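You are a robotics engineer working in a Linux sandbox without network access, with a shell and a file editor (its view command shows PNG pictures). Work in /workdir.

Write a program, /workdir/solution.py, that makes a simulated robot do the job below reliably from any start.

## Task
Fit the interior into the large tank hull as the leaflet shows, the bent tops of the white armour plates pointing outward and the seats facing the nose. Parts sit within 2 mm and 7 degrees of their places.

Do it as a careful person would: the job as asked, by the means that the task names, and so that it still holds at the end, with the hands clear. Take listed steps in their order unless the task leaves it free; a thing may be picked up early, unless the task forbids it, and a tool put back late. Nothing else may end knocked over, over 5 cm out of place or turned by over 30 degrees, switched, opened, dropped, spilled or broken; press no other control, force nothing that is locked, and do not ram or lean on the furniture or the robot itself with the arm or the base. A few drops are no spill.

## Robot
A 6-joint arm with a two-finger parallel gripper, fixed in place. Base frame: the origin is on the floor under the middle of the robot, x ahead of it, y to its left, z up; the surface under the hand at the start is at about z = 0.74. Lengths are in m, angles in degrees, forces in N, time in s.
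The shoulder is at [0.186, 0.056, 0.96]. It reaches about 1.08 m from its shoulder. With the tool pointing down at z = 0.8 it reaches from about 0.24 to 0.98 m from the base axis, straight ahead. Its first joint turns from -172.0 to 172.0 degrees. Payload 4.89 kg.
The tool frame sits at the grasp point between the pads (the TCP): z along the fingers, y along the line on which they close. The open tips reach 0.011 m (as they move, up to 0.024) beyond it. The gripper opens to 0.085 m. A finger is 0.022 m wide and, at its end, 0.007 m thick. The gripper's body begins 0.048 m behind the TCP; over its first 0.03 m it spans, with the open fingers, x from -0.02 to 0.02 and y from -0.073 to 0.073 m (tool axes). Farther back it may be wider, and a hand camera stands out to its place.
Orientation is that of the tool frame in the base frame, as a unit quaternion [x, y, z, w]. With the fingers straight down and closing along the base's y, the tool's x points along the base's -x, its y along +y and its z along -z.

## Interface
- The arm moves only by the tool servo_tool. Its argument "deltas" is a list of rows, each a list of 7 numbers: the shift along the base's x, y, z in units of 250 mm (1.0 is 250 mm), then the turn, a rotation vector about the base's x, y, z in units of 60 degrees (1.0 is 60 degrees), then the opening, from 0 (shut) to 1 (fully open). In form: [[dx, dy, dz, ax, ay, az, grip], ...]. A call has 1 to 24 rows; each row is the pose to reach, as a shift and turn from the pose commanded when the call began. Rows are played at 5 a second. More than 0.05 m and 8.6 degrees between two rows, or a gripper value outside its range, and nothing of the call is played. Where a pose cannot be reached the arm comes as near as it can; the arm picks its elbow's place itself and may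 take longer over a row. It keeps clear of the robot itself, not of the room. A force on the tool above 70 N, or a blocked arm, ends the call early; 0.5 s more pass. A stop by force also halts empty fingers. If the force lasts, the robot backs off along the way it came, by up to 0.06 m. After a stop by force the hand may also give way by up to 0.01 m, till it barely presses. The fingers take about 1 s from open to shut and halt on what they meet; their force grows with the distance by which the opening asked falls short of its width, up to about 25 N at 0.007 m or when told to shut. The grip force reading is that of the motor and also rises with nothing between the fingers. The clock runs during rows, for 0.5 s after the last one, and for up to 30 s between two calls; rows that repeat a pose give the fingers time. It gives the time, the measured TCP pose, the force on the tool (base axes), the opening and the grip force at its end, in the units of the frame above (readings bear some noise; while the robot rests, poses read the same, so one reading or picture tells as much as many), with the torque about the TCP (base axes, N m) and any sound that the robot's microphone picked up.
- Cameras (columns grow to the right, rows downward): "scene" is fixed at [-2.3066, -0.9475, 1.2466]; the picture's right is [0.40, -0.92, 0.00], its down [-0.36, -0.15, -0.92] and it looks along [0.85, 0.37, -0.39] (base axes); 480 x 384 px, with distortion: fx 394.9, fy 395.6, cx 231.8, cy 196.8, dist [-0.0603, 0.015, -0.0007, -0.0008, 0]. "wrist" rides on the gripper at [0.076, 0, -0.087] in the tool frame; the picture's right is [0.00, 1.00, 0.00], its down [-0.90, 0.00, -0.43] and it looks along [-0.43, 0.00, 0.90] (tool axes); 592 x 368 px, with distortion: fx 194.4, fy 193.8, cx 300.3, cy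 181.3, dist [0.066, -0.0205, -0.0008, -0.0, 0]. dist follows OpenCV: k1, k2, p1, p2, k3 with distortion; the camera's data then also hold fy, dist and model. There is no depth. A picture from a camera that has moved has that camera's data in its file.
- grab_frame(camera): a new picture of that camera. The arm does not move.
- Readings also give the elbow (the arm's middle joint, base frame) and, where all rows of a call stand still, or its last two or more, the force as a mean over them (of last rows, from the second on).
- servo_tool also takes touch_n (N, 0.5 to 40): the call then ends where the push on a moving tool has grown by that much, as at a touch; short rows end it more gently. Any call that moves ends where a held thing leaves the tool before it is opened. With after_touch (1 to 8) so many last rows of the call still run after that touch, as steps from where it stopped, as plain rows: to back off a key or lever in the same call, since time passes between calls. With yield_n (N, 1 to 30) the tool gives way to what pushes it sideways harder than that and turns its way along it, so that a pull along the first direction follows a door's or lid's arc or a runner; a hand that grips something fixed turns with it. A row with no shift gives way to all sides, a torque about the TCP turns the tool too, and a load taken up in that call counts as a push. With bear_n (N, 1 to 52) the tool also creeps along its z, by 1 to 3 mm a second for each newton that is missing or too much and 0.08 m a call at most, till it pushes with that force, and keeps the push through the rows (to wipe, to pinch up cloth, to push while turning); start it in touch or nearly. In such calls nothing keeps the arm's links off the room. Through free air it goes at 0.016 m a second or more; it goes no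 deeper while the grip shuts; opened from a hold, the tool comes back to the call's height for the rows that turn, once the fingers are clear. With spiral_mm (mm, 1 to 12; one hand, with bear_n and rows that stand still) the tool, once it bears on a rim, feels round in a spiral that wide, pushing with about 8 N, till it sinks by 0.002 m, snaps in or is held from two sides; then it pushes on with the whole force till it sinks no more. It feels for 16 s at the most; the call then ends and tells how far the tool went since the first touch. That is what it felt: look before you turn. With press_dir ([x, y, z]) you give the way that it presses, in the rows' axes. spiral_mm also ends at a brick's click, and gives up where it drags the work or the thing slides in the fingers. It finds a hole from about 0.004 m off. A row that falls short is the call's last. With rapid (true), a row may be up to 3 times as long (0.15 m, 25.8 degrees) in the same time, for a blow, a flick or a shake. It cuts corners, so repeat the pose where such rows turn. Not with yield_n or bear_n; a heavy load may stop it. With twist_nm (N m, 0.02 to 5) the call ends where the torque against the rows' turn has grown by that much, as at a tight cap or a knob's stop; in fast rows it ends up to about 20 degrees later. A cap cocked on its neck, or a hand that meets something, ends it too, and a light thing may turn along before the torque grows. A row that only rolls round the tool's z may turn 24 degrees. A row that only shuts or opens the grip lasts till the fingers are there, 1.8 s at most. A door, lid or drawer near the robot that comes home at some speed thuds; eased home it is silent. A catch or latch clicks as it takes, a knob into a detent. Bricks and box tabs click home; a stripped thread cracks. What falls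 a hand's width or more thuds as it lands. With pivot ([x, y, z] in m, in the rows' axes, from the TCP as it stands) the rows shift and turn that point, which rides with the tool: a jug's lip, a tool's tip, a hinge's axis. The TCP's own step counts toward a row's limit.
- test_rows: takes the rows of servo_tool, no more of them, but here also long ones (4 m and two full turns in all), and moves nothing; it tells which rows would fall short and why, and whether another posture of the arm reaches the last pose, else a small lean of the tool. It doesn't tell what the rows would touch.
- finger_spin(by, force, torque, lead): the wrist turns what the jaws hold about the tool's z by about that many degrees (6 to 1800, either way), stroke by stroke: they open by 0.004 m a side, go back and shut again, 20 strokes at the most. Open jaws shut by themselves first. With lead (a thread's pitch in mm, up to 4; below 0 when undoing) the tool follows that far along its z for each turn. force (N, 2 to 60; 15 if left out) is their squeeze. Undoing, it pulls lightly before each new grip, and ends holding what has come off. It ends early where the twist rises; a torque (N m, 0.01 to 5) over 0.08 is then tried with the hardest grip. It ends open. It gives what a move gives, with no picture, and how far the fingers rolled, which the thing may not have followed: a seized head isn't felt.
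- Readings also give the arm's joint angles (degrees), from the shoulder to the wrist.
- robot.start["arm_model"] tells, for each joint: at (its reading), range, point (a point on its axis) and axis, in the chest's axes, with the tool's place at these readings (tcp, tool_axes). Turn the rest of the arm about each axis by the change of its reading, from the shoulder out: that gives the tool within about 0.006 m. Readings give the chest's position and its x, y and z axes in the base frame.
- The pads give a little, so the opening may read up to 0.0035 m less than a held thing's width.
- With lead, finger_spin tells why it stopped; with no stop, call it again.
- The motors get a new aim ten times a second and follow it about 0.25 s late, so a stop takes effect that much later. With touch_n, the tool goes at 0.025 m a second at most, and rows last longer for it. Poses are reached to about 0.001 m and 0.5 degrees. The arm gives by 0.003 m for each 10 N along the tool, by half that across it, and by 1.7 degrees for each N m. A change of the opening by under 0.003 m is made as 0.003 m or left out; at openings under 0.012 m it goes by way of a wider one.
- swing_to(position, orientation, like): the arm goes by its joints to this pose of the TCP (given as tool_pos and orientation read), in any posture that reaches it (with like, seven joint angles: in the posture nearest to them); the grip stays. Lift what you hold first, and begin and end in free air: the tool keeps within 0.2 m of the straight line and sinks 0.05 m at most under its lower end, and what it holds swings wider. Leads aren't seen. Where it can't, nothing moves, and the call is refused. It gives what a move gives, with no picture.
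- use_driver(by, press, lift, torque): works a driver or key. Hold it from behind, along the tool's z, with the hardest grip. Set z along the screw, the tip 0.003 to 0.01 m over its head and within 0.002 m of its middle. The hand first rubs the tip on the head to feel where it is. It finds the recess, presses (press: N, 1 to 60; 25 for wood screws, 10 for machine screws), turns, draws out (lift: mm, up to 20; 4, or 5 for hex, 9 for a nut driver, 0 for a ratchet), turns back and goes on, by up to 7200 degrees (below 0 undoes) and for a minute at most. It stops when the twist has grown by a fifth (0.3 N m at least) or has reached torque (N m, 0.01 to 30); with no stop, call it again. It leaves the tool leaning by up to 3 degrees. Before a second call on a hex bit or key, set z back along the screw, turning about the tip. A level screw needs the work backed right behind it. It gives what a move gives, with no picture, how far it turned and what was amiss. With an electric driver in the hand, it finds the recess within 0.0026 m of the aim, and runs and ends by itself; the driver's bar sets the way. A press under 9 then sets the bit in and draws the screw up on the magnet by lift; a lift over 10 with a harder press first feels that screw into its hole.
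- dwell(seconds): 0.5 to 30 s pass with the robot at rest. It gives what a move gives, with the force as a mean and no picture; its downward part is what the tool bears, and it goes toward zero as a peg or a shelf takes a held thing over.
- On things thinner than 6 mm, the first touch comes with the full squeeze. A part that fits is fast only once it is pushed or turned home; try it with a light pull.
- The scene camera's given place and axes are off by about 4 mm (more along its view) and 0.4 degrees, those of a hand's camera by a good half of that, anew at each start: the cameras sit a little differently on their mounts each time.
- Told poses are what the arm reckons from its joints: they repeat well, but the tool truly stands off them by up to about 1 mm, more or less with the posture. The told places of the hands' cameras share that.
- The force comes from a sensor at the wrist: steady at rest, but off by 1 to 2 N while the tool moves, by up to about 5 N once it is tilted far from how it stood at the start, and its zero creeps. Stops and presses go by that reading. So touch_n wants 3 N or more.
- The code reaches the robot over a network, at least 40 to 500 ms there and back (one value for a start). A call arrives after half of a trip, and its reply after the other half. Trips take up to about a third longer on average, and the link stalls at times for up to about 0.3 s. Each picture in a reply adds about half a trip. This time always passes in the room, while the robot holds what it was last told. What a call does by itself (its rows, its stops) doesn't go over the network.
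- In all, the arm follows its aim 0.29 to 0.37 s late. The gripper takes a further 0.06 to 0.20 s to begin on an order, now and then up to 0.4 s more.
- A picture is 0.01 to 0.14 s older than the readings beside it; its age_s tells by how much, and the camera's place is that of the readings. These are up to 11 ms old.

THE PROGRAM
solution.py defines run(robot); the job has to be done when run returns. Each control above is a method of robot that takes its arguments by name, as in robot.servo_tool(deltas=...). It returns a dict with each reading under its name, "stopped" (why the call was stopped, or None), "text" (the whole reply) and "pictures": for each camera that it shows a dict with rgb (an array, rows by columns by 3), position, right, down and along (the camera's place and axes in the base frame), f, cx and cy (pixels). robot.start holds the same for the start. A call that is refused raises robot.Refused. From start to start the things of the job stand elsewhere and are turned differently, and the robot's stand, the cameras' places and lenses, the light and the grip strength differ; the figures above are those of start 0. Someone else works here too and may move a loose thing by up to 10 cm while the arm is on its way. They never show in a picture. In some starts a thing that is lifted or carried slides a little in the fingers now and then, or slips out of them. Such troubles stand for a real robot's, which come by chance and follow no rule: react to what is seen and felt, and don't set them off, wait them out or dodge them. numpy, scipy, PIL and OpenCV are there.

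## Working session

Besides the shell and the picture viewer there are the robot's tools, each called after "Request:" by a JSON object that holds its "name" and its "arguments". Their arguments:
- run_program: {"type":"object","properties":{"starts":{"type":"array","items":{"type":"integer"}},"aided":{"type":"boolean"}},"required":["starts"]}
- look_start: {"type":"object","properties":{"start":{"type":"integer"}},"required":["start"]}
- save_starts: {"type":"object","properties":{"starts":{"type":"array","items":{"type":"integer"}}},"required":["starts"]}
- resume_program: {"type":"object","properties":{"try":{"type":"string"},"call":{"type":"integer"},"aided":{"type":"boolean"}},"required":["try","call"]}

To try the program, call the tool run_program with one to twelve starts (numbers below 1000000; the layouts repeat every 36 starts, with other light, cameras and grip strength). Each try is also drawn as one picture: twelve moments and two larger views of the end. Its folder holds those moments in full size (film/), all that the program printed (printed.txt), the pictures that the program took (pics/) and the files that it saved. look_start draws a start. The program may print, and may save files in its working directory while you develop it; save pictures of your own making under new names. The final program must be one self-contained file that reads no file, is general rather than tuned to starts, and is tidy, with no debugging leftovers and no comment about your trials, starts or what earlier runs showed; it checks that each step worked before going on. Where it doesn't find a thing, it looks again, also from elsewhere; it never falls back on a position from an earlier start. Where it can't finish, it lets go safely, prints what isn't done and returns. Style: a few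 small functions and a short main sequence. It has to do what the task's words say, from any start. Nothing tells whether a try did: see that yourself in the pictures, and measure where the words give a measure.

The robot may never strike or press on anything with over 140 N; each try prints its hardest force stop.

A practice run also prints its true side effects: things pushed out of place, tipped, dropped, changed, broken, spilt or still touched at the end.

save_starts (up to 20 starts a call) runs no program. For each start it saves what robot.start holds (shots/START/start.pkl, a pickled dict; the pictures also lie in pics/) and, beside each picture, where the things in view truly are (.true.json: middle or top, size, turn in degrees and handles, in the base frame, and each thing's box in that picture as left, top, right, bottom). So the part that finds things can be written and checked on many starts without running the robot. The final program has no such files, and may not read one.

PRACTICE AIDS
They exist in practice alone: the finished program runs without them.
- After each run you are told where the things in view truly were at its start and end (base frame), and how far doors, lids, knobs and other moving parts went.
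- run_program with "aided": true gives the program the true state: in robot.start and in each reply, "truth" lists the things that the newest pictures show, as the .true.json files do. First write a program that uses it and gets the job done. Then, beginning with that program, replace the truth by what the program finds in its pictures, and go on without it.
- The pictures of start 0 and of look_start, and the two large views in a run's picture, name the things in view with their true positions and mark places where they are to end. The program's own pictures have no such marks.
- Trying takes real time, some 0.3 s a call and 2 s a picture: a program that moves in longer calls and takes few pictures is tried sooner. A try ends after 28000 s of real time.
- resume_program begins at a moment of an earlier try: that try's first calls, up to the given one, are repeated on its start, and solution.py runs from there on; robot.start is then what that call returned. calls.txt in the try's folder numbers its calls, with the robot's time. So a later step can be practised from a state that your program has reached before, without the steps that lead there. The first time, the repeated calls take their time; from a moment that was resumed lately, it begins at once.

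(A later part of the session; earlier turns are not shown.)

```bash
cd /workdir && cat src/e_*.py src/f_*.py
```

```text
# ---------------------------------------------------------------- finding the parts by their paints

DICE = np.random.default_rng(0)


def tints(colours):
    return 100 * np.log(colours + 12) @ np.float32([[1 / 3, .5, -.5], [1 / 3, 0, 1], [1 / 3, -.5, -.5]])


def balance_white(arm, views):
    """Takes the light's colour from the mat and the table."""
    spots = DICE.uniform((-400, -240, 0), (400, 135, 0), (1500, 3))
    spots[:, 2] = ground(spots)
    seen = [(tints(view.colours(view.pixels(spots[None])))[0], view.sees(spots, FIXTURES)) for view in views]
    arm.cast_of_light = np.mean([np.median(np.vstack([tint[k & (spots[:, 2] == z)] for tint, k in seen]), 0)
                                 for z in (0, -8)], 0)


def ground(points):
    """The height of table, mat or hull floor under the points."""
    x, y, z = np.moveaxis(points, -1, 0)
    height = np.where((np.abs(x) < 400) & (np.abs(y + 45) < 150), 0., -8.)
    return np.where((np.abs(x + 8) < 160) & (np.abs(y) < 60) & (z > 15), FLOOR_Z, height)


class Evidence:
    """For a window of one picture: how much better each paint explains a pixel than the known bodies do."""

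    def __init__(self, view, bodies, centre=None, half=80, cell=1.2):
        self.at, self.f, self.size = view.at, view.f / 2, view.size // 2
        if centre is not None:
            sight = centre - self.at[:3, 3]
            self.at = nudged(self.at, 0, unit(np.cross(self.at[:3, 2], sight)) * angle(self.at[:3, 2], sight))
            self.f, self.size = norm(sight) / cell, np.full(2, int(2 * half / cell))
        grid = np.stack(np.meshgrid(*map(np.arange, self.size)), -1)
        rays = np.dstack([(grid - self.size / 2 + .5) / self.f, np.ones(grid.shape[:2])]) @ self.at[:3, :3].T
        pixels = view.flatten(1000 * rays @ view.at[:3, :3])
        self.rays = rays.reshape(-1, 3)
        depth, paint = cast(self.at[:3, 3], self.rays, [*bodies, view.hand])
        paint, tint = paint.reshape(grid.shape[:2]), tints(view.colours(pixels)) - view.arm.cast_of_light
        misfit = {p: 3.5 * np.log1p((((tint - c[:3]) / c[3:]) ** 2).sum(-1) / 4) for p, c in PAINTS.items()}
        fit = {p: -np.log(np.prod(c[3:])) - misfit[p] for p, c in PAINTS.items()}
        fit[ANY] = fit[HAND] = np.max(list(fit.values()), 0)
        fit[SIDE] = np.max([fit[WOOD], fit[FLOOR]], 0)
        near = {p: cv2.dilate(np.uint8(paint == p), np.ones((3, 3))) > 0 for p in np.unique(paint)}
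        known = np.max([np.where(mask, fit[p], -99) for p, mask in near.items()], 0)
        border = np.sum(list(near.values()), 0) > 1
        self.gain = np.zeros((GREY + 1, *paint.shape), np.float32)
        for p in range(WHITE, GREY + 1):
            worst = np.clip(.8 - misfit[p] / 3, -.25 if p == METAL else -1, 0)
            self.gain[p] = np.clip((fit[p] - known) / 3, worst, np.where(border, .2, 1))
        hidden = near.get(HAND, False) | ~view.inside(pixels, 6)
        hidden[[0, -1]] = hidden[:, [0, -1]] = True
        self.depth = np.where(hidden, 0, depth.reshape(paint.shape)).astype(np.float32).ravel()

    def lookup(self, local):
        """For points in the window's frame (coordinates first): their pixels' numbers, and whether they show."""
        scale = self.f / np.maximum(local[2], 1)
        column, row = (np.clip(local[k] * scale + self.size[k] / 2, 0, self.size[k] - 1).astype(np.int32) for k in (0, 1))
        index = row * self.size[0] + column
        return index, local[2] < self.depth[index] + 3 * (self.depth[index] > 0)

    def support(self, shape, poses, stress=1):
        """For each pose: the area that speaks for it, less that against it, and the area seen.
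        Brass, which alone tells a radiator's top, counts stress times."""
        step = round(shape.radius ** .5 * .8)
        points, area, paint = shape.skin(step)
        local = np.float32(inv(self.at) @ poses)
        eye = -np.einsum('nji,nj->ni', local[:, :3, :3], local[:, :3, 3]) - shape.middle
        weight = np.float32(np.maximum(unit(eye) @ area.T, 0)) * shape.exposure(step)[(eye @ BEARINGS.T).argmax(1)]
        index, shows = self.lookup(local[:, :3].swapaxes(0, 1) @ np.float32([*points.T, np.ones(len(points))]))
        weight *= shows * np.where(paint == BRASS, stress, 1)
        return np.array([(weight * self.gain.ravel()[index + paint * self.depth.size]).sum(1), weight.sum(1)])


def find_leaflet(views):
    evidence, best = [Evidence(view, FIXTURES) for view in views], pose((0, 200, -8))
    samples = [(e.at[:3, 3], e.rays[::7], e.depth[::7], e.gain[WHITE].ravel()[::7]) for e in evidence]
    for size in (80, 50, 25, 12, 6, 3):
        shake = DICE.normal(size=(60, 3)) * size
        best = max([best, *best @ pose(shake * (1, .5, 0), shake * (0, 0, .15))], key=lambda at: sum(
            gain[cast(eye, rays, [Body(SHEET, at)])[0] < depth].sum() for eye, rays, depth, gain in samples))
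    return Body(LEAFLET, best)


def views_of(point, views, bodies, count=5):
    clear = [view for view in views if view.sees(point + 12 * BEARINGS[100::20], bodies).mean() > .5]
    return sorted(clear, key=lambda view: norm(view.at[:3, 3] - point))[:count]


def grounded(shape, poses, sink=False):
    """The poses lifted out of the ground, and how far they hover over it."""
    points = apply(poses, shape.skin(8)[0])
    hover = (points[..., 2] - ground(points)).min(1)
    poses[:, 2, 3] -= hover if sink else np.minimum(hover, 0)
    return poses, np.maximum(hover, 0) * (not sink)


def climb(shape, poses, evidence, rounds):
    """Keeps the best poses and shakes them, ever more gently, toward where the paints fit."""
    def merit(trials):
        trials, hover = grounded(shape, trials)
        support = np.mean([e.support(shape, trials)[0] for e in evidence], 0)
        return support - np.abs(support) * np.minimum(hover, 15) / 100

    score = merit(poses)
    for keep, tries, size in rounds:
        order, middles = np.argsort(-score)[:600], apply(poses, shape.middle[None])[:, 0]
        kept = []
        while len(order) and len(kept) < keep:
            kept.append(order[0])
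            alike = np.einsum('nij,ij->n', poses[order, :3, :3], poses[order[0], :3, :3]) > 2.85
            order = order[~alike | (norm(middles[order] - middles[order[0]], axis=1) > 10)]
        shake = DICE.normal(size=(2, len(kept), tries, 3)) * size * DICE.uniform(.3, 1, (len(kept), tries, 1))
        shake[:, :, 0] = 0
        pivots = middles[kept, None]
        trials = pose(pivots + shake[0] * (1, 1, .5), shake[1] * (1.5, 1.5, 2)) @ pose(-pivots) @ poses[kept, None]
        scores = merit(trials.reshape(-1, 4, 4)).reshape(len(kept), tries)
        poses, score = trials[np.arange(len(kept)), scores.argmax(1)], scores.max(1)
    return poses[np.argsort(-score)]


class Sighting(Body):
    """A part fitted to its edges, with how well paints and edges bear it out."""

    def __init__(self, name, at, views, evidence, others, rounds=((2.5, 0), (1.5, 0), (1, 0)), **limits):
        body, self.edges, _ = fit_edges(views, Body(SHAPES[name], at), others, rounds, **limits)
        super().__init__(body.shape, body.at)
        support, self.seen = np.mean([e.support(self.shape, self.at[None], 12) for e in evidence], 0)[:, 0]
        sunk = (gap(apply(self.at, self.shape.skin(8)[0]), others, 1, (RACK, RIM)) < -2.5).mean()
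        support += .45 * self.seen * (ground(self.middle) == FLOOR_Z)
        self.name, self.views, self.paints = name, views, support / max(self.seen, self.shape.radius ** 2 / 5)
        self.merit = support * (.2 + self.edges) ** 2 * max(1 - 5 * sunk, 0) * (1.05 if self.at[2, 2] > .9 else 1)
        self.trust = min(self.paints + .2, self.edges) - 3 * sunk


def track(name, at, views, others, **options):
    """The part as the pictures show it close to a known pose."""
    middle = Body(SHAPES[name], at).middle
    return Sighting(name, at, views, [Evidence(view, others, middle) for view in views], others, **options)


def lookalikes(name):
    return ['medium plate', 'short plate'] if name in ('medium plate', 'short plate') else [name]


def search(names, centre, views, others):
    """The likeliest of the named parts about the centre, or None."""
    views = views_of(centre, views, others)
    evidence, found = [Evidence(view, others, centre) for view in views], []
    for name in names if views else ():
        shape = SHAPES[name]
        rests, count = shape.rests(), 2500
        poses = (pose(centre + DICE.normal(size=(count, 3)) * shape.radius / 3.5, np.outer(DICE.uniform(0, 360, count), Z))
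                 @ rests[DICE.integers(len(rests), size=count)] @ pose(-shape.middle))
        poses = climb(shape, grounded(shape, poses, sink=True)[0], evidence, [(60, 16, 7), (40, 16, 5), (30, 16, 4)])
        found.append((np.mean([e.support(shape, poses[:1])[0] for e in evidence]), name, poses))
    sightings = []
    for support, name, poses in found:
        if support > max(50, .6 * max(f[0] for f in found)):
            poses = climb(SHAPES[name], poses, evidence, [(20, 24, 4), (12, 30, 3), (8, 40, 2), (6, 40, 1.2)])
            sightings += [Sighting(name, at, views, evidence, others) for at in poses]
    best = max(sightings, key=lambda s: s.merit, default=None)
    if best and best.name in ('radiator', 'locker', 'fan bulkhead', 'engine bulkhead'):
        flipped = nudged(best.at, 0, 180 * best.at[:3, 0], best.shape.middle)
        sightings.append(Sighting(best.name, flipped, views, evidence, others))
    return max(sightings, key=lambda s: s.merit, default=None)


def blots(views, bodies, lo, hi):
    """Points between two corners that show an unexplained paint from all sides, and how strongly."""
    grid = np.stack(np.meshgrid(np.arange(lo[0], hi[0], 5.), np.arange(lo[1], hi[1], 5.), (0, 12, 26, 42, 60)), -1)
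    total, count = np.zeros(grid.shape[:3] + (DARK + 1,)), np.zeros(grid.shape[:3] + (1,))
    for view in views:
        evidence = Evidence(view, bodies)
        local = apply(inv(evidence.at), grid)
        index, shows = evidence.lookup(np.moveaxis(local, -1, 0))
        weight = (shows * (250 / np.maximum(norm(local, axis=-1), 150)) ** 2)[..., None]
        total, count = total + weight * evidence.gain[:DARK + 1].reshape(DARK + 1, -1).T[index], count + weight
    strength = cv2.GaussianBlur(np.maximum(total / (count + .3), 0).reshape(*grid.shape[:2], -1), (0, 0), 1.2)
    strength = strength.reshape(-1, DARK + 1)
    strong = strength.sum(1) > .25
    return grid.reshape(-1, 3)[strong], strength[strong]


def find_parts(names, views, known, lo=(-500, -250), hi=(520, 200)):
    """Looks for the named parts in the racks, then wherever the pictures show something unexplained."""
    names, found = list(names), []

    def accept(part):
        found.append(part)
        names.remove(next(name for name in (part.name, *lookalikes(part.name)) if name in names))

    for name, x, y, *_ in RACKS:
        others, centre = known + found, np.array([x, y, 30.])
        near = views_of(centre, views, others) if name in names else []
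        if near:
            evidence = [Evidence(view, others, centre) for view in near]
            poses = pose((x, y, 0), [0 * Z, 180 * Z])
            poses = climb(SHAPES[name], poses, evidence, [(2, 40, 2), (2, 40, 1)])
            best = max((Sighting(name, at, near, evidence, others) for at in poses), key=lambda s: s.merit)
            if best.trust > .45 and norm(best.at[:3, 3] - (x, y, 0)) < 4:
                accept(best)
    points, strength = blots(views, known + found, lo, hi)
    untried, doubtful = np.ones(len(points), bool), []
    for _ in range(2 * len(names) + 6 if len(points) else 0):
        wanted = np.isin(np.arange(DARK + 1), [solid.paint for name in names for solid in SHAPES[name].solids])
        promise = untried * (gap(points, found, 13) > 12) * (strength @ wanted)
        if promise.max() < .25:
            break
        centre = points[promise.argmax()]
        close = norm(points - centre, axis=1) < 25
        amounts = strength[close & untried].sum(0) * wanted
        paints = np.flatnonzero(amounts > .3 * amounts.max())
        kinds = {kind for n in names for kind in lookalikes(n) if any(s.paint in paints for s in SHAPES[n].solids)}
        best = search(sorted(kinds), centre, views, known + found)
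        if best and best.trust > .68:
            accept(best)
            close &= norm(points - centre, axis=1) < 8
        elif best and best.trust > .3:
            doubtful.append(best)
        untried &= ~close
    for guess in sorted(doubtful, key=lambda guess: -guess.trust):
        if set(lookalikes(guess.name)) & set(names) and gap(guess.middle[None], found) > 3:
            tries = [search(lookalikes(guess.name), guess.middle, views, known + found) for _ in range(2)]
            best = max(filter(None, tries), key=lambda sighting: sighting.merit, default=None)
            if best and best.trust > .45:
                accept(best)
    return found


# ---------------------------------------------------------------- planning how to take and set down a part

def plate_faces(half):
    return [(Y, (0, 4.4, 51), 12.8, 5, 0), (X, (0, 4.4, 51), 2 * half, 5, 0), (X, (0, 0, 30), 2 * half, 2, 1),
            (X, (0, 0, 9), 2 * half, 2, 2), (Z, (0, 0, 28), 56, 2, 1), (Y, (0, 0, 25), 4, 8, 2)]


BULKHEAD_FACES = [(X, (0, y, z), 4, 5, 1) for y, z in ((-34, 47), (34, 47), (-46, 27), (46, 27))] + [
    (Z, (0, y, 27), 54, 2, 1) for y in (-44, 0, 44)]

# Faces that the pads can press: closing axis, middle, distance apart, half size, and how much worse than the best.
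FACES = {
    'gearbox': [(X, (0, 0, 30), 34, 10, 0), (X, (0, 0, 18), 34, 10, .5), (Z, (0, 0, 26), 52, 1, 1)],
    'engine': [(Y, (0, 0, 38), 45.8, 4, 0), (X, (0, 0, 21), 80, 8, 2)],
    'air cleaner': [(pose(turn=a * Z)[:3, 0], (0, 0, 9), 33.6, 2, 0) for a in range(0, 180, 45)],
    'radiator': [(Y, (0, 0, 47), 10, 6, 0), (X, (0, 0, 44), 76, 4, 2), (X, (0, 0, 27), 76, 4, 2)],
    'locker': [(X, (0, 0, 13), 22, 7, 0), (Y, (0, 0, 10), 56, 8, .5), (Z, (0, 0, 10.4), 20.9, 8, .5)],
    'seat': [(Y, (-9, 0, 32), 26, 3, .3), (Y, (-5, 0, 13), 26, 5, 0), (X, (-9.6, 0, 35), 6.8, 5, 2),
             (X, (0, 0, 8), 26, 4, 1)],
    'fan bulkhead': [(X, (0, 0, 43), 9, 5, 0), *BULKHEAD_FACES],
    'engine bulkhead': [(X, (0, 0, 46), 4, 7, 0), *BULKHEAD_FACES],
    'long plate': plate_faces(26), 'medium plate': plate_faces(20), 'short plate': plate_faces(15)}

STANDOFF, MOVE_COST, BLOCKED_COST = 45, 6, 30

Grip = namedtuple('Grip', 'at width cost')
Station = namedtuple('Station', 'at depth cost')
Step = namedtuple('Step', 'grip exit station blocker')


def opened(width, tight=False):
    """The opening for reaching round a part, or for just letting go of it."""
    return int(np.clip(width + (5.5 if tight else 8), 9, 85))


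@lru_cache(1)
def grips_of(name):
    """Tool poses in the part's frame that touch it with the pads alone."""
    grips, edges = [], SHAPES[name].outline(5)[0]
    for axis, middle, width, size, penalty in FACES[name]:
        across = unit(np.cross(axis, Z + 1e-6 * X))
        frame = pose(middle)
        frame[:3, :3] = np.array([across, axis, np.cross(across, axis)]).T
        turn, aside, depth = np.array(list(product(np.arange(0, 360, 11.25), (-9, -5, 0, 5, 9), (1, 3, 6, 10, 15)))).T
        tools = frame @ pose(turn=np.outer(turn, Y)) @ pose(np.c_[aside, 0 * aside, depth - tip(width)])
        cost = penalty + 10 / (np.minimum(11 - np.abs(aside), depth) + size)
        bare = gap(apply(inv(tools), edges), [Body(hand_shape(round(width + 4)))], 2).min(1) > 1.1
        grips += [Grip(tool @ roll, width, c) for roll in pose(turn=[0 * Z, 180 * Z]) for tool, c in zip(tools[bare], cost[bare])]
    return grips


def arm_room(arm, tools, bodies, slack=0):
    """How much room the wrist's joints have at each tool pose; none where the arm does not get there."""
    joints, _, good = posture(arm.bench @ tools, slack)
    return np.where(good, gap(apply(inv(arm.bench), joints), bodies, 120).min(1) - 72 + slack, -99)


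def room(shape, poses, bodies, reach=6, hollow=()):
    """The least distance between the shape at any of the poses and the bodies."""
    points = apply(poses, shape.outline(5)[0])
    least = gap(points, bodies, reach, hollow).min()
    lo, hi = points.min((0, 1)) - reach, points.max((0, 1)) + reach
    for body in bodies:
        edges, *_, paint = body.shape.outline(4)
        edges = apply(body.at, edges[~np.isin(paint, hollow)])
        edges = edges[((edges > lo) & (edges < hi)).all(1)]
        if len(edges):
            least = min(least, gap(apply(inv(poses), edges), [Body(shape)], reach).min())
    return least


def rising(exit):
    """The shifts on the way from where a part lies up into the open."""
    return pose([exit * k / 3 + 2 * Z for k in (1, 2, 3)] + [exit + z * Z for z in (6, 12, 20, 30, 42, 56, 72)])


def way_out(part, bodies):
    """The sideways shift after which nothing is above the part."""
    exits = [0 * X] + [pose(turn=a * Z)[:3, 0] * far for far in (5, 12, 25, 40, 60) for a in range(0, 360, 45)]
    rooms = (room(part.shape, rising(exit) @ part.at, bodies, 1, (RACK, RIM)) for exit in exits)
    return next((exit for exit, free in zip(exits, rooms) if free > -1.2), 0 * X)


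def free_spots(part, bodies, count=2):
    """The roomiest places on level ground, well apart from each other."""
    spots = np.array([(x, y, 0.) for x in range(-480, 400, 10) for y in range(-150, 60, 10)])
    spots[:, 2] = ground(spots)
    level = np.ptp(ground(spots[:, None] + (part.shape.radius + 8) * unit(BEARINGS[::10] * (1, 1, 0))), axis=1) == 0
    tall = [Body(STANDS, pose(20 * Z)), *(b for b in bodies if b.shape is not TABLE)]
    free = np.min([gap(spots + z * Z, tall, 110) for z in (5, 25)], 0)
    merit = np.where(level & (free > part.shape.radius + 10), free - norm(spots - part.middle, axis=1) / 25, -np.inf)
    chosen = []
    while len(chosen) < count and np.isfinite(merit.max()):
        chosen.append(spots[merit.argmax()])
        merit[norm(spots - chosen[-1], axis=1) < 150] = -np.inf
    return chosen


def stopovers(part, bodies):
    """Where the part can be set down on its way: in an empty rack that fits it, or on free ground."""
    shape, stations = part.shape, []
    slab = shape.solids[0]
    turns = pose(turn=[0 * X, 90 * X, -90 * X, 180 * X]) if 'bulkhead' in part.name else np.eye(4)[None]
    for (_, x, y, *slot), turn, yaw in product(RACKS, turns, (0, 90, 180, 270)):
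        at = pose(turn=yaw * Z) @ turn
        corners = apply(at, slab.corners)
        spare = slot - np.ptp(corners, axis=0)[:2] / 2
        at = pose((x, y, 0) - np.r_[corners.mean(0)[:2], corners[:, 2].min()]) @ at
        if np.abs(spare).min() < .3 and spare.min() > -.3 and room(shape, rising(0 * X) @ at, bodies, 4, (RACK,)) > 1.9:
            stations.append(Station(at, 10, .5 * (spare.max() < 2)))
    for spot, rest, yaw in product(free_spots(part, bodies), shape.rests(12), range(0, 360, 45)):
        at = pose(spot, yaw * Z) @ rest @ pose(-shape.middle)
        stations.append(Station(pose((spot[2] - apply(at, shape.corners)[:, 2].min()) * Z) @ at, 0, 0))
    return stations


def rough_costs(arm, station, grips, tools, corners, bodies):
    """What each grip costs at the station, judged by lean, reach and the room at the hand's corners."""
    tools, cost = station.at @ tools, np.full(len(tools), np.inf)
    lean = angle(tools[:, :3, 2], -Z)
    k = np.flatnonzero((lean < 65) & (np.abs(tools[:, 2, 1]) < .6))
    k = k[arm.reaches(tools[k]) & arm.reaches(pose(90 * Z) @ tools[k])]
    points = apply(station.at, corners[k])
    over = (points[..., 2] - ground(points)).min(1)
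    k, points, over = k[over > .7], points[over > .7], over[over > .7]
    if len(k):
        free = gap(points, [b for b in bodies if b.shape is not TABLE], 6).min(1)
        squint = angle(tools[k, :3, :3] @ (-.6, 0, .8), -Z)
        awkward = (lean[k] / (35 if station.depth else 50)) ** 2 + lean[k] / 90 + (squint / 60) ** 2
        cost[k] = np.where(free > .8, awkward + 3 / np.maximum(free, .8) + 1.5 / np.minimum(over, 4), np.inf)
    return cost


def exact_cost(arm, tool, opening, exit, fixed, loose):
    """What the hand's way in and out adds to the cost, and the loose part that is in that way, if any."""
    back = tool @ pose(np.outer((0, -8, -18, -30, -STANDOFF), Z))
    path = np.vstack([back, pose([25 * Z, 55 * Z]) @ back[-1], rising(exit)[[2, 4, 6, 8]] @ tool])
    hand = hand_shape(opening)
    if arm_room(arm, path, fixed).min() < 0 or room(hand, path, [b for b in fixed if b.shape is TABLE]) < .5:
        return np.inf, None
    free = room(hand, path, [b for b in fixed if b.shape is not TABLE])
    if free < .8:
        return np.inf, None
    tightest, blocker = min([(room(hand, path, [b]), b) for b in loose if norm(b.middle - tool[:3, 3]) < 200],
                            key=lambda pair: pair[0], default=(9, None))
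    return (BLOCKED_COST, blocker) if tightest < .8 else (max(3 / min(free, tightest) - 1, 0), None)


def cheapest(cost, extra, goal):
    """The (station, grip) pairs of the cheapest chain of moves from station 0 to a goal."""
    to_go = np.where(goal, 0, np.inf)
    for _ in range(3):
        onward = cost + (to_go + extra)[:, None]
        held, next_station = onward.min(0), onward.argmin(0)
        to_go = np.where(goal, 0, (cost + held).min(1) + MOVE_COST)
    chain, here = [], 0
    while np.isfinite(to_go[0]) and not goal[here]:
        grip = (cost[here] + held).argmin()
        chain += [(here, grip), (next_station[grip], grip)]
        here = next_station[grip]
    return chain


def plan(arm, part, goals, fixed, loose, whim=0):
    """The first move toward one of the goals; without goals, to any stopover. Whim varies the choice."""
    grips = grips_of(part.name)
    tools = np.array([g.at for g in grips])
    corners = np.float32([apply(g.at, np.resize(hand_shape(opened(g.width, True)).corners, (96, 3))) for g in grips])
    stations = [Station(part.at, 0, 0), *goals, *stopovers(part, fixed + loose)]
    goal = np.array([0 < k <= (len(goals) or len(stations)) for k in range(len(stations))])
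    exit = way_out(part, fixed)
    cost = np.array([rough_costs(arm, station, grips, tools, corners, fixed) for station in stations])
    cost += np.array([g.cost for g in grips]) / 2 + whim * DICE.uniform(size=len(grips))
    blockers, extra = {}, np.array([station.cost for station in stations])
    for _ in range(1500):
        chain = cheapest(cost, extra, goal)
        fresh = [pair for pair in chain if pair not in blockers]
        if not fresh:
            break
        s, g = fresh[0]
        opening = opened(grips[g].width, goal[s])
        more, blockers[s, g] = exact_cost(arm, stations[s].at @ tools[g], opening, exit * (s == 0), fixed, loose)
        cost[s, g] += more
    if fresh or not chain:
        raise Trouble(f'no way was found to take the {part.name}')
    covers = [b for b in loose if room(part.shape, rising(exit)[3:] @ part.at, [b], 1) < -1]
    blocker = next(filter(None, covers + [blockers[pair] for pair in chain]), None)
    DEBUG['chain'] = [(stations[s], grips[g], cost[s, g]) for s, g in chain], len(blockers)  #D
    return Step(grips[chain[0][1]], exit, stations[chain[1][0]], blocker)


def sockets():
    """The parts in the leaflet's order, each with the poses in which it may end."""
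    for name, x, y, turn, *_, depth in SOCKETS:
        one_way = name == 'seat' or 'plate' in name
        yield name, [Station(pose((x, y, FLOOR_Z), (turn + a) * Z), depth, 0) for a in (0, 180)[:2 - one_way]]
        if name == 'engine':
            yield 'air cleaner', [Station(pose((x, y, FLOOR_Z + 52.7), a * Z), 7.3, 0) for a in range(0, 360, 45)]


STEPS = list(sockets())
```

```bash
cd /workdir && cat src/g_*.py; cat lib.py sh.py an.py ed.py
```

```text
# ---------------------------------------------------------------- moving about and looking

HOME = upright((0, -120, 200), -90)

# Where the camera goes to see the whole bench: x, y, heading, lean.
ROUND = [(0, -190, -90, 0), (-200, -190, -90, 0), (-400, -190, -90, 0), (-400, 90, 90, 0), (-200, 90, 90, 0),
         (-120, 40, 90, -35), (120, 40, 90, -35), (0, 90, 90, 0), (200, 90, 90, 0), (400, 90, 90, 0),
         (400, -190, -90, 0), (200, -190, -90, 0)]


def travel(arm, goal, bodies, *load):
    """Goes up, across and down to a tool pose, no higher than needed. The load is in the tool frame."""
    moving = [Body(hand_shape(round(max(arm.opening, arm.grip)))), *load]

    def raised(tool, height):
        lowest = min(apply(tool @ b.at, b.shape.corners)[:, 2].min() for b in moving)
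        return pose(max(height - lowest, 0) * Z) @ tool

    for margin, via, height in product((13, 3), ([], [HOME]), (70, 90, 115, 145, 180)):
        stops = [raised(tool, height) for tool in (arm.at, *via, goal)]
        path = inv(arm.bench) @ np.vstack([
            between(arm.bench @ a, arm.bench @ b, np.linspace(0, 1, 16 + int(norm(a - b) / 20)))
            for a, b in zip(stops, stops[1:])])
        if (arm_room(arm, path, bodies, 7).min() > 0
                and all(room(b.shape, path @ b.at, bodies, 14) > margin for b in moving)):
            if not arm.move(*stops, goal):
                raise Trouble('the arm was stopped on its way')
            return
    raise Trouble('no free way was found for the arm')


def look_round(arm, bodies):
    views, base = [], inv(arm.bench)[:3, 3] * (1, 1, 0)
    changes = sorted(product(range(-90, 91, 15), (0, -10, 10, -20), range(0, 151, 30)), key=lambda c: np.abs(c).sum())
    turn, tilt, back = np.array(changes).T
    for x, y, heading, lean in ROUND:
        tools = upright((0, 0, 0), heading + turn, lean + tilt)
        eyes = (x, y, 250) + DICE.uniform(-12, 12, 3) + np.outer(back, unit(base - (x, y, 0)))
        tools[:, :3, 3] = eyes - (tools @ MOUNT)[:, :3, 3]
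        free = arm_room(arm, tools, bodies) > 10
        if free.any():
            travel(arm, tools[free.argmax()], bodies)
            views.append(arm.picture())
    return views


def look_at(arm, scene, target, whim=0):
    """Two pictures of a body, from either side of it."""
    heading, lean, far = np.array(list(product(range(0, 360, 20), (0, -20, 20, -35), (1, 1.25, 1.5)))).T
    sights = far[:, None, None] * np.array([(-70, -45, 155), (70, -45, 155)])
    tools = upright(target.middle, heading, lean)[:, None] @ MOUNT @ pose(-sights) @ inv(MOUNT)
    tools[..., :3, 3] -= (upright((0, 0, 0), heading, lean) @ MOUNT)[:, None, :3, 3]
    points, bodies = target.middle + 15 * BEARINGS[100::8], scene.bodies()
    cost = np.full(len(tools), np.inf)
    for k in np.flatnonzero(arm.reaches(tools).all(1)):
        hidden = np.mean([cast(eye, points - eye, scene.bodies(but=target))[0] < .9
                          for eye in (tools[k] @ MOUNT)[:, :3, 3]])
        turning = abs(posture(arm.bench @ tools[k, 0])[1] - posture(arm.told)[1])
        cost[k] = 6 * hidden + abs(lean[k]) / 40 + 2 * far[k] + turning / 200 + whim * DICE.uniform()
    for k in np.argsort(cost)[:np.isfinite(cost).sum()]:
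        if arm_room(arm, tools[k], bodies).min() > 5 and room(hand_shape(round(arm.grip)), tools[k], bodies, 19) > 18:
            views = []
            for tool in sorted(tools[k], key=lambda tool: norm(tool - arm.at)):
                travel(arm, tool, bodies)
                views.append(arm.picture())
            return views
    raise Trouble('no place was found to look from')


class Scene:
    """What is known to stand on the bench."""

    def __init__(self):
        self.fixtures, self.fitted, self.loose = list(FIXTURES), {}, []

    def fixed(self):
        return [*self.fixtures, *self.fitted.values()]

    def bodies(self, but=None):
        return [b for b in self.fixed() + self.loose if b is not but]

    def missing(self):
        names = Counter(name for name, _ in STEPS) - Counter(part.name for part in [*self.fitted.values(), *self.loose])
        return list(names.elements())

    def survey(self, views):
        self.loose = []
        self.loose = find_parts(self.missing(), views, self.bodies())
        note('found', *self.loose)  #D

    def follow(self, part, views, closely=False):
        """Puts a loose part where new pictures show it, or forgets it if they don't."""
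        self.loose.remove(part)
        rivals = [track(part.name, part.at, views, self.bodies())]
        rivals += filter(None, [closely and search(lookalikes(part.name), part.middle, views, self.bodies())])
        best = max(rivals, key=lambda rival: rival.merit)
        note('check', part, '->', *rivals)  #D
        if best.trust > .45 and norm(best.middle - part.middle) < 20:
            self.loose.append(best)
            return best


def set_up(arm):
    find_hull(arm)
    scene, views = Scene(), study_hull(arm)
    wide = look_round(arm, scene.bodies())
    calibrate(arm, views + wide, (5, 5, 1.5, 2))
    balance_white(arm, wide)
    scene.fixtures.append(find_leaflet(sorted(wide, key=lambda view: -view.at[1, 2])[:6]))
    scene.survey(wide)
    return scene


def inspect(arm, scene, part, whim):
    """Looks at a loose part and its neighbours from close by. Gives it anew, or None if it isn't there."""
    views, spot = look_at(arm, scene, part, whim), part.middle
    for other in [p for p in scene.loose if p is not part and norm(p.middle - spot) < 90]:
        if len(views_of(other.middle, views, scene.bodies(but=other))) > 1:
            scene.follow(other, views)
    part = scene.follow(part, views, closely=True)
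    if scene.missing():
        scene.loose += find_parts(scene.missing(), views, scene.bodies(), spot - 150, spot + 150)
    return part


def candidate(arm, scene, name, goal, whim):
    """The loose part to try next for a socket. If none is known, the whole bench is searched again."""
    for _ in range(3):
        count = Counter(part.name for part in scene.loose + list(scene.fitted.values()))
        parts = ([part for part in scene.loose if part.name == name]
                 or [part for part in scene.loose if part.name in lookalikes(name) and count[part.name] > 2])
        if parts:
            return min(parts, key=lambda part: norm(part.middle - goal.at[:3, 3]) * (1 + whim * DICE.uniform()))
        scene.survey(look_round(arm, scene.bodies()))
    raise Trouble(f'no {name} was found')


# ---------------------------------------------------------------- handling a part

SQUEEZE = 3.2

# The limits for merely checking that a part is at a pose.
AS_IS = dict(rounds=((1.5, 0), (1, 0)), freedom=(.2, .2, .2, .4, .4, .4))

# The shifts that are tried in turn when a foot lands on a rim.
FEELERS = sorted((np.array([x, y, 0]) * .9 for x, y in product(range(-2, 3), repeat=2) if x * x + y * y < 6), key=norm)


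def let_go(arm, opening):
    arm.set_grip(opening)
    arm.move(arm.at @ pose(-12 * Z), arm.at @ pose(-STANDOFF * Z), step=12)


def pinch(arm, width):
    """Closes in two steps to a little under the width, for a hard squeeze breaks the parts."""
    arm.set_grip(width + 2.3)
    if arm.opening < width + 3.3:
        arm.set_grip(width - SQUEEZE)
    return holds(arm, width)


def holds(arm, width):
    return abs(arm.opening - width) < 1.8


def reach_round(arm, scene, part, grip):
    """Brings the open fingers round the part. Gives it as a body in the tool frame."""
    arm.grip, others = opened(grip.width), scene.bodies(but=part)
    travel(arm, part.at @ grip.at @ pose(-STANDOFF * Z), scene.bodies())
    view = arm.picture()
    seen = track(part.name, part.at, [*part.views, view], others)
    alone = track(part.name, seen.at, [view], others, **AS_IS)
    note('before', part, seen, alone)  #D
    if alone.trust < .35 or norm(seen.middle - part.middle) > 4:
        raise Trouble(f'the {part.name} is not where it was')
    tool = seen.at @ grip.at
    arm.move(tool @ pose(-30 * Z), tool, touch_n=4)
    short = (inv(arm.at) @ tool)[:3, 3]
    note('reached', short, arm.force)  #D
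    if norm(short) > 2.5:
        let_go(arm, arm.grip)
        raise Trouble(f'the fingers met something at the {part.name}')
    return Body(part.shape, pose(short * (1, 0, 1)) @ inv(grip.at))


def in_hand(arm, scene, name, held):
    """The held part as a new picture shows it, in case it has slid in the fingers."""
    view, at, others = arm.picture(), arm.at @ held.at, scene.bodies()
    evidence = [Evidence(view, others, Body(held.shape, at).middle)]
    still = Sighting(name, at, [view], evidence, others, **AS_IS)
    starts = [pose(-drop * Z) @ arm.at @ pose(turn=turn * Y) @ held.at for drop in (0, 3, 7) for turn in (0, -8, 8)]
    slid = max((Sighting(name, start, [view], evidence, others, freedom=(1.5, .1, 1.5, .1, 3, .1), axes=arm.at[:3, :3])
                for start in starts), key=lambda seen: seen.edges)
    change = inv(arm.at) @ slid.at @ inv(held.at)  #D
    note('in hand', still, slid, apply(change, held.middle[None])[0] - held.middle, rotvec(change)[1], arm.opening)  #D
    return Body(held.shape, inv(arm.at) @ slid.at) if slid.edges > still.edges + .15 else held


def lower(arm, held, station):
    """Lowers the part onto the station, feeling for the socket if it lands on the rim."""
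    def over(height, shift=0 * X):
        return pose(height * Z + shift) @ station.at @ inv(held.at)

    def height():
        return (arm.at @ held.at - station.at)[2, 3]

    arm.move(over(62), over(station.depth + 4), touch_n=5)
    note('hover', (arm.at - over(station.depth + 4))[:3, 3])  #D
    if height() > station.depth + 12:
        return False
    for shift in FEELERS:
        arm.move(over(max(station.depth, height()) + 1.5, shift), step=4)
        arm.move(over(-2, shift), touch_n=4)
        note('landed', shift[:2], (arm.at @ held.at - station.at)[:3, 3], arm.force)  #D
        if 1.2 < height() < station.depth - 1:
            arm.move(over(-2, shift), touch_n=8)
            note('pushed', (arm.at @ held.at - station.at)[:3, 3], arm.force)  #D
        if height() < station.depth / 2 or not station.depth:
            return True
    return False


def carry(arm, scene, name, held, step):
    """Lifts the gripped part and lowers it at the station. Gives its pose there."""
    lifted = arm.move(*rising(step.exit)[[2, 5]] @ arm.at, touch_n=12)
    note('lifted', lifted, step.grip.width, arm.opening, arm.force)  #D
    if not lifted:
        raise Trouble(f'the {name} could not be lifted')
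    travel(arm, pose(70 * Z) @ step.station.at @ inv(held.at), scene.bodies(), held)
    held = in_hand(arm, scene, name, held)
    if not (holds(arm, step.grip.width) and lower(arm, held, step.station)):
        raise Trouble(f'the {name} did not go into its place')
    return arm.at @ held.at


def put_back(arm, scene, held, origin):
    """Lowers the held part where it was taken from."""
    if norm((arm.at - origin)[:2, 3]) > 3:
        arm.move(pose(25 * Z) @ arm.at, step=10)
        travel(arm, pose(70 * Z) @ origin, scene.bodies(), held)
    arm.move(origin, touch_n=4)


def transfer(arm, scene, part, step):
    """Takes the part to the step's station. If that fails, it is put back, or noted where it fell."""
    held, width = reach_round(arm, scene, part, step.grip), step.grip.width
    origin = arm.at
    if not pinch(arm, width):
        note('pinched', width, arm.opening)  #D
        let_go(arm, opened(width))
        raise Trouble(f'the {part.name} was not gripped well')
    scene.loose.remove(part)
    try:
        part.at = carry(arm, scene, part.name, held, step)
    except Trouble:
        if holds(arm, width):
            put_back(arm, scene, held, origin)
        part.at = grounded(part.shape, (arm.at @ held.at)[None], sink=True)[0][0]
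        raise
    finally:
        scene.loose.append(part)
        let_go(arm, opened(width, tight=True))


def seated(part, goals):
    """Whether the part stands in one of the goals, as far as pictures can tell."""
    return part.trust > .5 and any(norm(part.middle - Body(part.shape, goal.at).middle) < 2
                                   and norm(rotvec(part.at @ inv(goal.at))) < 6 for goal in goals)


def fit(arm, scene, name, goals):
    """Brings a part of that name into its socket, by way of racks or free ground where need be."""
    part, troubles = None, 0
    for _ in range(30):
        try:
            part = part if part in scene.loose else candidate(arm, scene, name, goals[0], troubles)
            part = inspect(arm, scene, part, troubles)
            if part and part.name == name and seated(part, goals):
                return part
            if part:
                part = advance(arm, scene, part, goals * (part.name == name), troubles)
        except Trouble as trouble:
            print(trouble)
            troubles += 1
            if troubles > 5:
                break
    raise Trouble(f'the {name} could not be fitted')


def advance(arm, scene, part, goals, whim):
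    """Moves the part a step toward its goals, or aside if it has none. Gives the part to look at next."""
    step = plan(arm, part, goals, scene.fixed(), [other for other in scene.loose if other is not part], whim)
    note('plan', part, DEBUG['chain'], step.exit, step.blocker)  #D
    if step.blocker:
        return step.blocker
    transfer(arm, scene, part, step)
    return part if goals else None


def run(robot):
    arm = Arm(robot)
    DEBUG['arm'] = arm  #D
    scene = set_up(arm)
    for number, (name, goals) in enumerate(STEPS):
        part = fit(arm, scene, name, goals)
        goal = min(goals, key=lambda goal: norm(goal.at - part.at))  #D
        note('SEATED', part, part.middle - Body(part.shape, goal.at).middle, rotvec(part.at @ inv(goal.at)))  #D
        scene.loose.remove(part)
        scene.fitted[number] = part
    travel(arm, HOME, scene.bodies())
    arm.picture()  #D
import os; os.environ["OMP_NUM_THREADS"]=os.environ["OPENBLAS_NUM_THREADS"]="1"
import glob,pickle,json,time,sys,os
for _f in sorted(glob.glob('/workdir/src/[a-y]_*.py')): exec(compile(open(_f).read(),_f,'exec'))
np.set_printoptions(precision=2,suppress=True,linewidth=170)
def save(n,im): cv2.imwrite(n,np.ascontiguousarray(im[:,:,::-1]) if im.ndim==3 else im)
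class Fake:
    def __init__(s,start): s.start=start
def overlay(view,bodies,others=(),half=50,zoom=4,centre=None,gain=1.0,col=(0,255,0)):
    c=view.pixels((bodies[0].middle if centre is None else np.array(centre,float))[None])[0]
    n=int(2*half*zoom); g=(np.arange(n)+.5)/zoom-half
    px=np.stack(np.meshgrid(g+c[0],g+c[1]),-1); sp=(2*px+.5).astype(np.float32)
    im=cv2.remap(view.fine,sp[...,0],sp[...,1],cv2.INTER_CUBIC); im=(255*(im/255.)**(1/gain)).astype(np.uint8)
    for b in bodies:
        P,D,A,B,_=b.shape.outline(1.5); eye=apply(inv(b.at),view.at[None,:3,3])[0]
        fa=((eye-P)*A).sum(1)>0; fb=((eye-P)*B).sum(1)>0
        k=(fa^fb)|((fa|fb)&((A*B).sum(1)<.65)); Pw=apply(b.at,P[k]); Pw=Pw[view.sees(Pw,[*bodies,*others])]
        for q in (view.pixels(Pw)-c+half)*zoom-.5:
            if abs(q).max()<1e4: cv2.circle(im,tuple(np.round(q*16).astype(int).tolist()),10,col,-1,cv2.LINE_AA,4)
    return im
def tile(ims,n):
    ims=list(ims); ims+=[ims[0]*0]*(-len(ims)%n)
    return np.vstack([np.hstack(ims[i:i+n]) for i in range(0,len(ims),n)])
def load(run):
    log,extra=pickle.load(open('runs/%s/log.pkl'%run,'rb'))
    arm=Arm(Fake(log[0][2])); views=[]
    for n,(name,kw,r,t) in enumerate(log[1:]):
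        if name=='grab_frame':
            v=View(arm,r['pictures']['wrist']); v.reading=arm.told; v.truth=r.get('truth'); v.call=n+1; views.append(v)
        elif 'tool_pos' in r: arm.read(r)
    arm.bench=extra.get('bench',np.eye(4)); arm.eye_error=extra.get('eye',np.eye(4))
    return arm,views,log,extra
def load6():
    L=pickle.load(open('runs/006_start0/log.pkl','rb'))
    st=pickle.load(open('shots/0/start.pkl','rb')); arm=Arm(Fake(st)); views=[View(arm,l['pictures']['wrist']) for l in L]
    arm.bench,arm.eye_error=pickle.load(open('cal6.pkl','rb'))
    return arm,views
def true_bench(run,T):
    t=[t for t in T if t['name']=='engine bulkhead'][0]; b=pose((0,0,748),-135*Z)
    p=np.array(t['centre'])*1000-b[:3,:3]@(245,25,0); uv=np.round(p@b[:3,:3]/10)*10; b[:2,3]=(b[:3,:3]@uv)[:2]; return b

def tpose(arm,t):
    c=apply(inv(arm.bench),np.array([t['centre']])*1000)[0]; return c,(t['yaw']+135+180)%360-180
def closest(views,c,k=6,maxrow=215):
    o=[]
    for i,v in enumerate(views):
        l=apply(inv(v.at),np.array([c],float))[0]; p=v.flatten(l)
        if l[2]>30 and 25<p[0]<567 and 15<p[1]<maxrow: o.append((l[2],i))
    return [i for _,i in sorted(o)[:k]]
def closeup(view,centre,half=45,n=440,gain=1.,bodies=(),others=()):
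    """virtual camera aimed at centre; half in mm at that distance"""
    eye=view.at[:3,3]; c=np.array(centre,float); d=unit(c-eye); ex=np.cross(d,Z)
    ex=unit(ex if norm(ex)>.15 else view.at[:3,0]-d*(d@view.at[:3,0])); ey=np.cross(d,ex)
    g=((np.arange(n)+.5)/n*2-1)*half; P=c+g[None,:,None]*ex+g[:,None,None]*ey
    sp=(2*view.pixels(P)+.5).astype(np.float32); im=cv2.remap(view.fine,sp[...,0],sp[...,1],cv2.INTER_CUBIC); im=(255*(im/255.)**(1/gain)).astype(np.uint8)
    for b in bodies:
        P,D,A,B,_=b.shape.outline(1.5); e=apply(inv(b.at),eye[None])[0]
        fa=((e-P)*A).sum(1)>0; fb=((e-P)*B).sum(1)>0
        k=(fa^fb)|((fa|fb)&((A*B).sum(1)<.65)); Pw=apply(b.at,P[k]); Pw=Pw[view.sees(Pw,[*bodies,*others])]-eye
        q=(np.c_[Pw@ex,Pw@ey]/(Pw@d)[:,None]*norm(c-eye)/half+1)/2*n-.5
        for a in q:
            if abs(a).max()<1e4: cv2.circle(im,tuple(np.round(a*16).astype(int).tolist()),12,(0,255,0),-1,cv2.LINE_AA,4)
    return im
NAMES={'model gearbox':'gearbox','model engine':'engine','round air cleaner':'air cleaner','fan bulkhead':'fan bulkhead','engine bulkhead':'engine bulkhead','model radiator':'radiator','floor locker':'locker','crew seat':'seat','long inner armour plate':'long plate','medium inner armour plate':'medium plate','short inner armour plate':'short plate'}
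def truths(arm,views):
    out=[]
    for v in views[::-1]:
        for t in v.truth or []:
            if t['name'] in NAMES:
                c,y=tpose(arm,t); n=NAMES[t['name']]
                if not any(o[0]==n and norm(o[1]-c)<4 for o in out): out.append((n,c,y,t['tilt']))
    return out

def rawlog(run):
    f=open('runs/%s/log.pk'%run,'rb')
    while True:
        try: yield pickle.load(f)
        except EOFError: return
class Log:
    def __init__(s,run):
        L=list(rawlog(run)); s.calls=[l for l in L if l[0]!='note']; s.arm=Arm(Fake(L[0][2])); s.notes=[]; n=-1
        for l in L:
            if l[0]=='note':
                s.notes.append((n,l[1],l[2]))
                if l[3]: s.arm.bench,s.arm.eye_error,s.arm.cast_of_light=l[3]
            else: n+=1
    def view(s,n):
        k=max(i for i in range(n) if 'opening' in s.calls[i][2]); s.arm.read(s.calls[k][2])
        v=View(s.arm,s.calls[n][2]['pictures']['wrist']); v.truth=s.calls[n][2].get('truth'); return v
    def rgb(s,n): return s.calls[n][2]['pictures']['wrist']['rgb']
    def pics(s): return [i for i,c in enumerate(s.calls) if c[0]=='grab_frame']
    def truth(s,n,name=''): return [(NAMES[t['name']],*tpose(s.arm,t),t['tilt']) for t in s.calls[n][2].get('truth',[]) if t['name'] in NAMES and name in NAMES[t['name']]]
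import sys,re
def short(l):
    l=re.sub(r'\s+',' ',l.strip()); l=re.sub(r'\[ ','[',l); l=re.sub(r' \]',']',l); l=re.sub(r'(\d)\. ',r'\1 ',l); l=re.sub(r'(\d)\.\]',r'\1]',l)
    for a,b in (('medium plate','mP'),('short plate','sP'),('long plate','lP'),('engine bulkhead','eB'),('fan bulkhead','fB'),('air cleaner','air'),('radiator','rad'),(' [0 0 0] None',''),('p0.','p.'),('e0.','e.'),('0.','.')):
        l=l.replace(a,b) if a!='0.' else re.sub(r'(?<![\d.])0\.(?=\d)','.',l)
    return re.sub(r'^(\d+) \d+s ',r'\1 ',l)
if __name__=='__main__':
    run=sys.argv[1]; lo=int(sys.argv[2]) if len(sys.argv)>2 else 0; hi=int(sys.argv[3]) if len(sys.argv)>3 else 10**9
    pat=sys.argv[4] if len(sys.argv)>4 else '.'
    for l in open('runs/%s/notes.txt'%run):
        m=re.match(r'(\d+) \d+s ',l)
        if m and lo<=int(m[1])<=hi and re.search(pat,l): print(short(l)[:int(sys.argv[5]) if len(sys.argv)>5 else 260])
from lib import *
def tr(L,n,name,c):
    """truth nearest to c among pictures up to call n"""
    for k in [k for k in L.pics() if k<=n][::-1][:2]:
        T=[t for t in L.truth(k) if t[0] in lookalikes(name) and norm(t[1]-c)<25]
        if T: return min(T,key=lambda t:norm(t[1]-c))
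if __name__=='__main__':
  for run in sys.argv[1:]:
    L=Log(run); out=[]
    for n,kind,S in L.notes:
        if kind=='check' and len(S)==3:
            name=S[0][0]; B=[Body(SHAPES[a],b) for a,b in S]; t=tr(L,n,name,B[0].middle)
            if t is None: continue
            errs=[(norm(b.middle-t[1]),abs(angle(b.at[:3,2],Z)-t[3]),s[0]==t[0]) for b,s in zip(B,S)]
            inh=ground(B[0].middle)==FLOOR_Z
            if inh or max(errs[1][0],errs[2][0])>2.3 or max(errs[1][1],errs[2][1])>4:
                print(run[4:],n,name[:9],'H' if inh else '-',t[1].round(1),'t%d'%t[3],' | '.join('%.1f %.0f%s'%(e[0],e[1],'' if e[2] else ' X') for e in errs))
def sub(f,a,b):
    f='/workdir/src/'+f if '/' not in f else f
    s=open(f).read(); assert s.count(a)==1,(f,s.count(a),a); open(f,'w').write(s.replace(a,b))
def cut(f,a,b,new):
    f='/workdir/src/'+f if '/' not in f else f
    s=open(f).read(); i=s.index(a); j=s.index(b,i) if b else len(s); open(f,'w').write(s[:i]+new+s[j:])
```

Request:
{"name": "run_program", "arguments": {"starts": [7,4,11], "aided": true}}

```text
start 7: the program ran to its end; ended at 828 s after 502 calls; force stops 0; side effects: tub long is still touched; picture: runs/017_start7/film.png
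truly, at the start (base frame, m): model gearbox middle [0.561, -0.278, 0.774], turned -135.0 degrees; model engine middle [0.645, -0.255, 0.778], turned 78.0 degrees; fan bulkhead middle [0.636, -0.431, 0.775], turned -135.0 degrees; engine bulkhead middle [0.29, -0.778, 0.775], turned -135.0 degrees; model radiator middle [0.697, -0.365, 0.776], turned -135.0 degrees; floor locker middle [0.301, -0.853, 0.758], turned -162.0 degrees; long inner armour plate middle [0.467, -0.34, 0.776], turned 45.0 degrees; medium inner armour plate middle [0.153, -0.628, 0.754], turned 161.0 degrees; short inner armour plate middle [0.578, -0.223, 0.754], turned 3.0 degrees; model radiator middle [0.735, -0.403, 0.776], turned -135.0 degrees; floor locker middle [0.189, -0.784, 0.758], turned -74.0 degrees; crew seat middle [0.24, -0.827, 0.77], turned 145.0 degrees; long inner armour plate middle [0.313, -0.512, 0.776], turned -135.0 degrees; medium inner armour plate middle [0.443, -0.314, 0.755], turned -137.0 degrees; short inner armour plate middle [0.392, -0.449, 0.755], turned 157.0 degrees
truly, at the end (base frame, m): model gearbox middle [0.561, -0.278, 0.774], turned -135.0 degrees; model engine middle [0.645, -0.255, 0.778], turned 78.0 degrees; fan bulkhead middle [0.636, -0.432, 0.775], turned -135.0 degrees; engine bulkhead middle [0.29, -0.778, 0.775], turned -135.0 degrees; model radiator middle [0.697, -0.365, 0.776], turned -135.0 degrees; floor locker middle [0.301, -0.853, 0.758], turned -162.0 degrees; medium inner armour plate middle [0.153, -0.628, 0.754], turned 161.0 degrees; floor locker middle [0.189, -0.784, 0.758], turned -74.0 degrees; crew seat middle [0.24, -0.827, 0.77], turned 145.0 degrees; long inner armour plate middle [0.459, -0.644, 0.816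], turned -135.0 degrees; medium inner armour plate middle [0.44, -0.311, 0.754], turned -135.0 degrees; short inner armour plate middle [0.393, -0.449, 0.755], turned 157.0 degrees; large tank hull middle [0.445, -0.587, 0.783], turned -135.0 degrees; hull project board middle [0.414, -0.555, 0.75], turned -135.0 degrees; hull leaflet middle [0.649, -0.782, 0.873], turned -128.0 degrees

start 4: the program ran to its end; ended at 481 s after 303 calls; force stops 0; side effects: none; picture: runs/017_start4/film.png
truly, at the start (base frame, m): model gearbox middle [0.73, -0.327, 0.774], turned 141.0 degrees; model engine middle [0.696, -0.223, 0.778], turned 171.0 degrees; fan bulkhead middle [0.707, -0.431, 0.775], turned -135.0 degrees; engine bulkhead middle [0.36, -0.778, 0.775], turned -135.0 degrees; model radiator middle [0.768, -0.365, 0.776], turned -135.0 degrees; floor locker middle [0.186, -0.898, 0.75], turned -49.0 degrees; crew seat middle [0.294, -0.87, 0.77], turned -17.0 degrees; long inner armour plate middle [0.538, -0.34, 0.776], turned 45.0 degrees; medium inner armour plate middle [0.221, -0.671, 0.754], turned -89.0 degrees; short inner armour plate middle [0.471, -0.334, 0.752], turned -122.0 degrees; model radiator middle [0.806, -0.403, 0.776], turned -135.0 degrees; floor locker middle [0.256, -0.974, 0.75], turned -63.0 degrees; crew seat middle [0.346, -0.9, 0.77], turned -80.0 degrees; long inner armour plate middle [0.384, -0.512, 0.776], turned -135.0 degrees; medium inner armour plate middle [0.344, -0.465, 0.752], turned 138.0 degrees; short inner armour plate middle [0.314, -0.603, 0.761], turned 59.0 degrees
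truly, at the end (base frame, m): model gearbox middle [0.73, -0.327, 0.774], turned 141.0 degrees; model engine middle [0.696, -0.223, 0.778], turned 171.0 degrees; fan bulkhead middle [0.707, -0.431, 0.775], turned -135.0 degrees; engine bulkhead middle [0.36, -0.778, 0.775], turned -135.0 degrees; model radiator middle [0.768, -0.365, 0.776], turned -135.0 degrees; floor locker middle [0.186, -0.898, 0.75], turned -49.0 degrees; crew seat middle [0.294, -0.87, 0.77], turned -17.0 degrees; long inner armour plate middle [0.537, -0.339, 0.775], turned 45.0 degrees; medium inner armour plate middle [0.221, -0.671, 0.754], turned -89.0 degrees; short inner armour plate middle [0.471, -0.333, 0.752], turned -123.0 degrees; floor locker middle [0.256, -0.974, 0.75], turned -63.0 degrees; crew seat middle [0.346, -0.899, 0.77], turned -80.0 degrees; long inner armour plate middle [0.534, -0.642, 0.808], turned -135.0 degrees; medium inner armour plate middle [0.343, -0.464, 0.751], turned 136.0 degrees; short inner armour plate middle [0.315, -0.603, 0.761], turned 59.0 degrees; large tank hull middle [0.516, -0.585, 0.783], turned -135.0 degrees

start 11: the program ran to its end; ended at 561 s after 374 calls; force stops 0; side effects: none; picture: runs/017_start11/film.png
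truly, at the start (base frame, m): model gearbox middle [0.672, -0.182, 0.774], turned -86.0 degrees; model engine middle [0.686, -0.283, 0.778], turned -135.0 degrees; round air cleaner middle [0.081, -0.684, 0.754], turned 145.0 degrees; fan bulkhead middle [0.672, -0.396, 0.775], turned -135.0 degrees; engine bulkhead middle [0.325, -0.742, 0.775], turned -135.0 degrees; model radiator middle [0.733, -0.33, 0.776], turned -135.0 degrees; floor locker middle [0.325, -0.82, 0.758], turned 89.0 degrees; crew seat middle [0.202, -0.788, 0.77], turned 109.0 degrees; medium inner armour plate middle [0.132, -0.64, 0.754], turned 32.0 degrees; model radiator middle [0.771, -0.368, 0.776], turned -135.0 degrees; floor locker middle [0.165, -0.864, 0.75], turned 40.0 degrees; crew seat middle [0.252, -0.651, 0.77], turned -125.0 degrees; long inner armour plate middle [0.349, -0.476, 0.776], turned -135.0 degrees; medium inner armour plate middle [0.359, -0.388, 0.753], turned -123.0 degrees; short inner armour plate middle [0.326, -0.419, 0.753], turned 76.0 degrees
truly, at the end (base frame, m): model gearbox middle [0.672, -0.182, 0.774], turned -86.0 degrees; model engine middle [0.686, -0.283, 0.778], turned -135.0 degrees; round air cleaner middle [0.081, -0.684, 0.754], turned 145.0 degrees; fan bulkhead middle [0.672, -0.396, 0.775], turned -135.0 degrees; engine bulkhead middle [0.325, -0.742, 0.775], turned -135.0 degrees; model radiator middle [0.553, -0.542, 0.804], turned 45.0 degrees; floor locker middle [0.325, -0.82, 0.758], turned 89.0 degrees; long inner armour plate middle [0.502, -0.304, 0.775], turned 45.0 degrees; medium inner armour plate middle [0.132, -0.64, 0.754], turned 32.0 degrees; model radiator middle [0.771, -0.368, 0.776], turned -135.0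 degrees; floor locker middle [0.165, -0.864, 0.75], turned 40.0 degrees; crew seat middle [0.252, -0.651, 0.77], turned -125.0 degrees; long inner armour plate middle [0.35, -0.477, 0.775], turned -135.0 degrees; medium inner armour plate middle [0.359, -0.388, 0.753], turned -123.0 degrees; short inner armour plate middle [0.326, -0.419, 0.753], turned 76.0 degrees; large tank hull middle [0.481, -0.552, 0.783], turned -135.0 degrees
```

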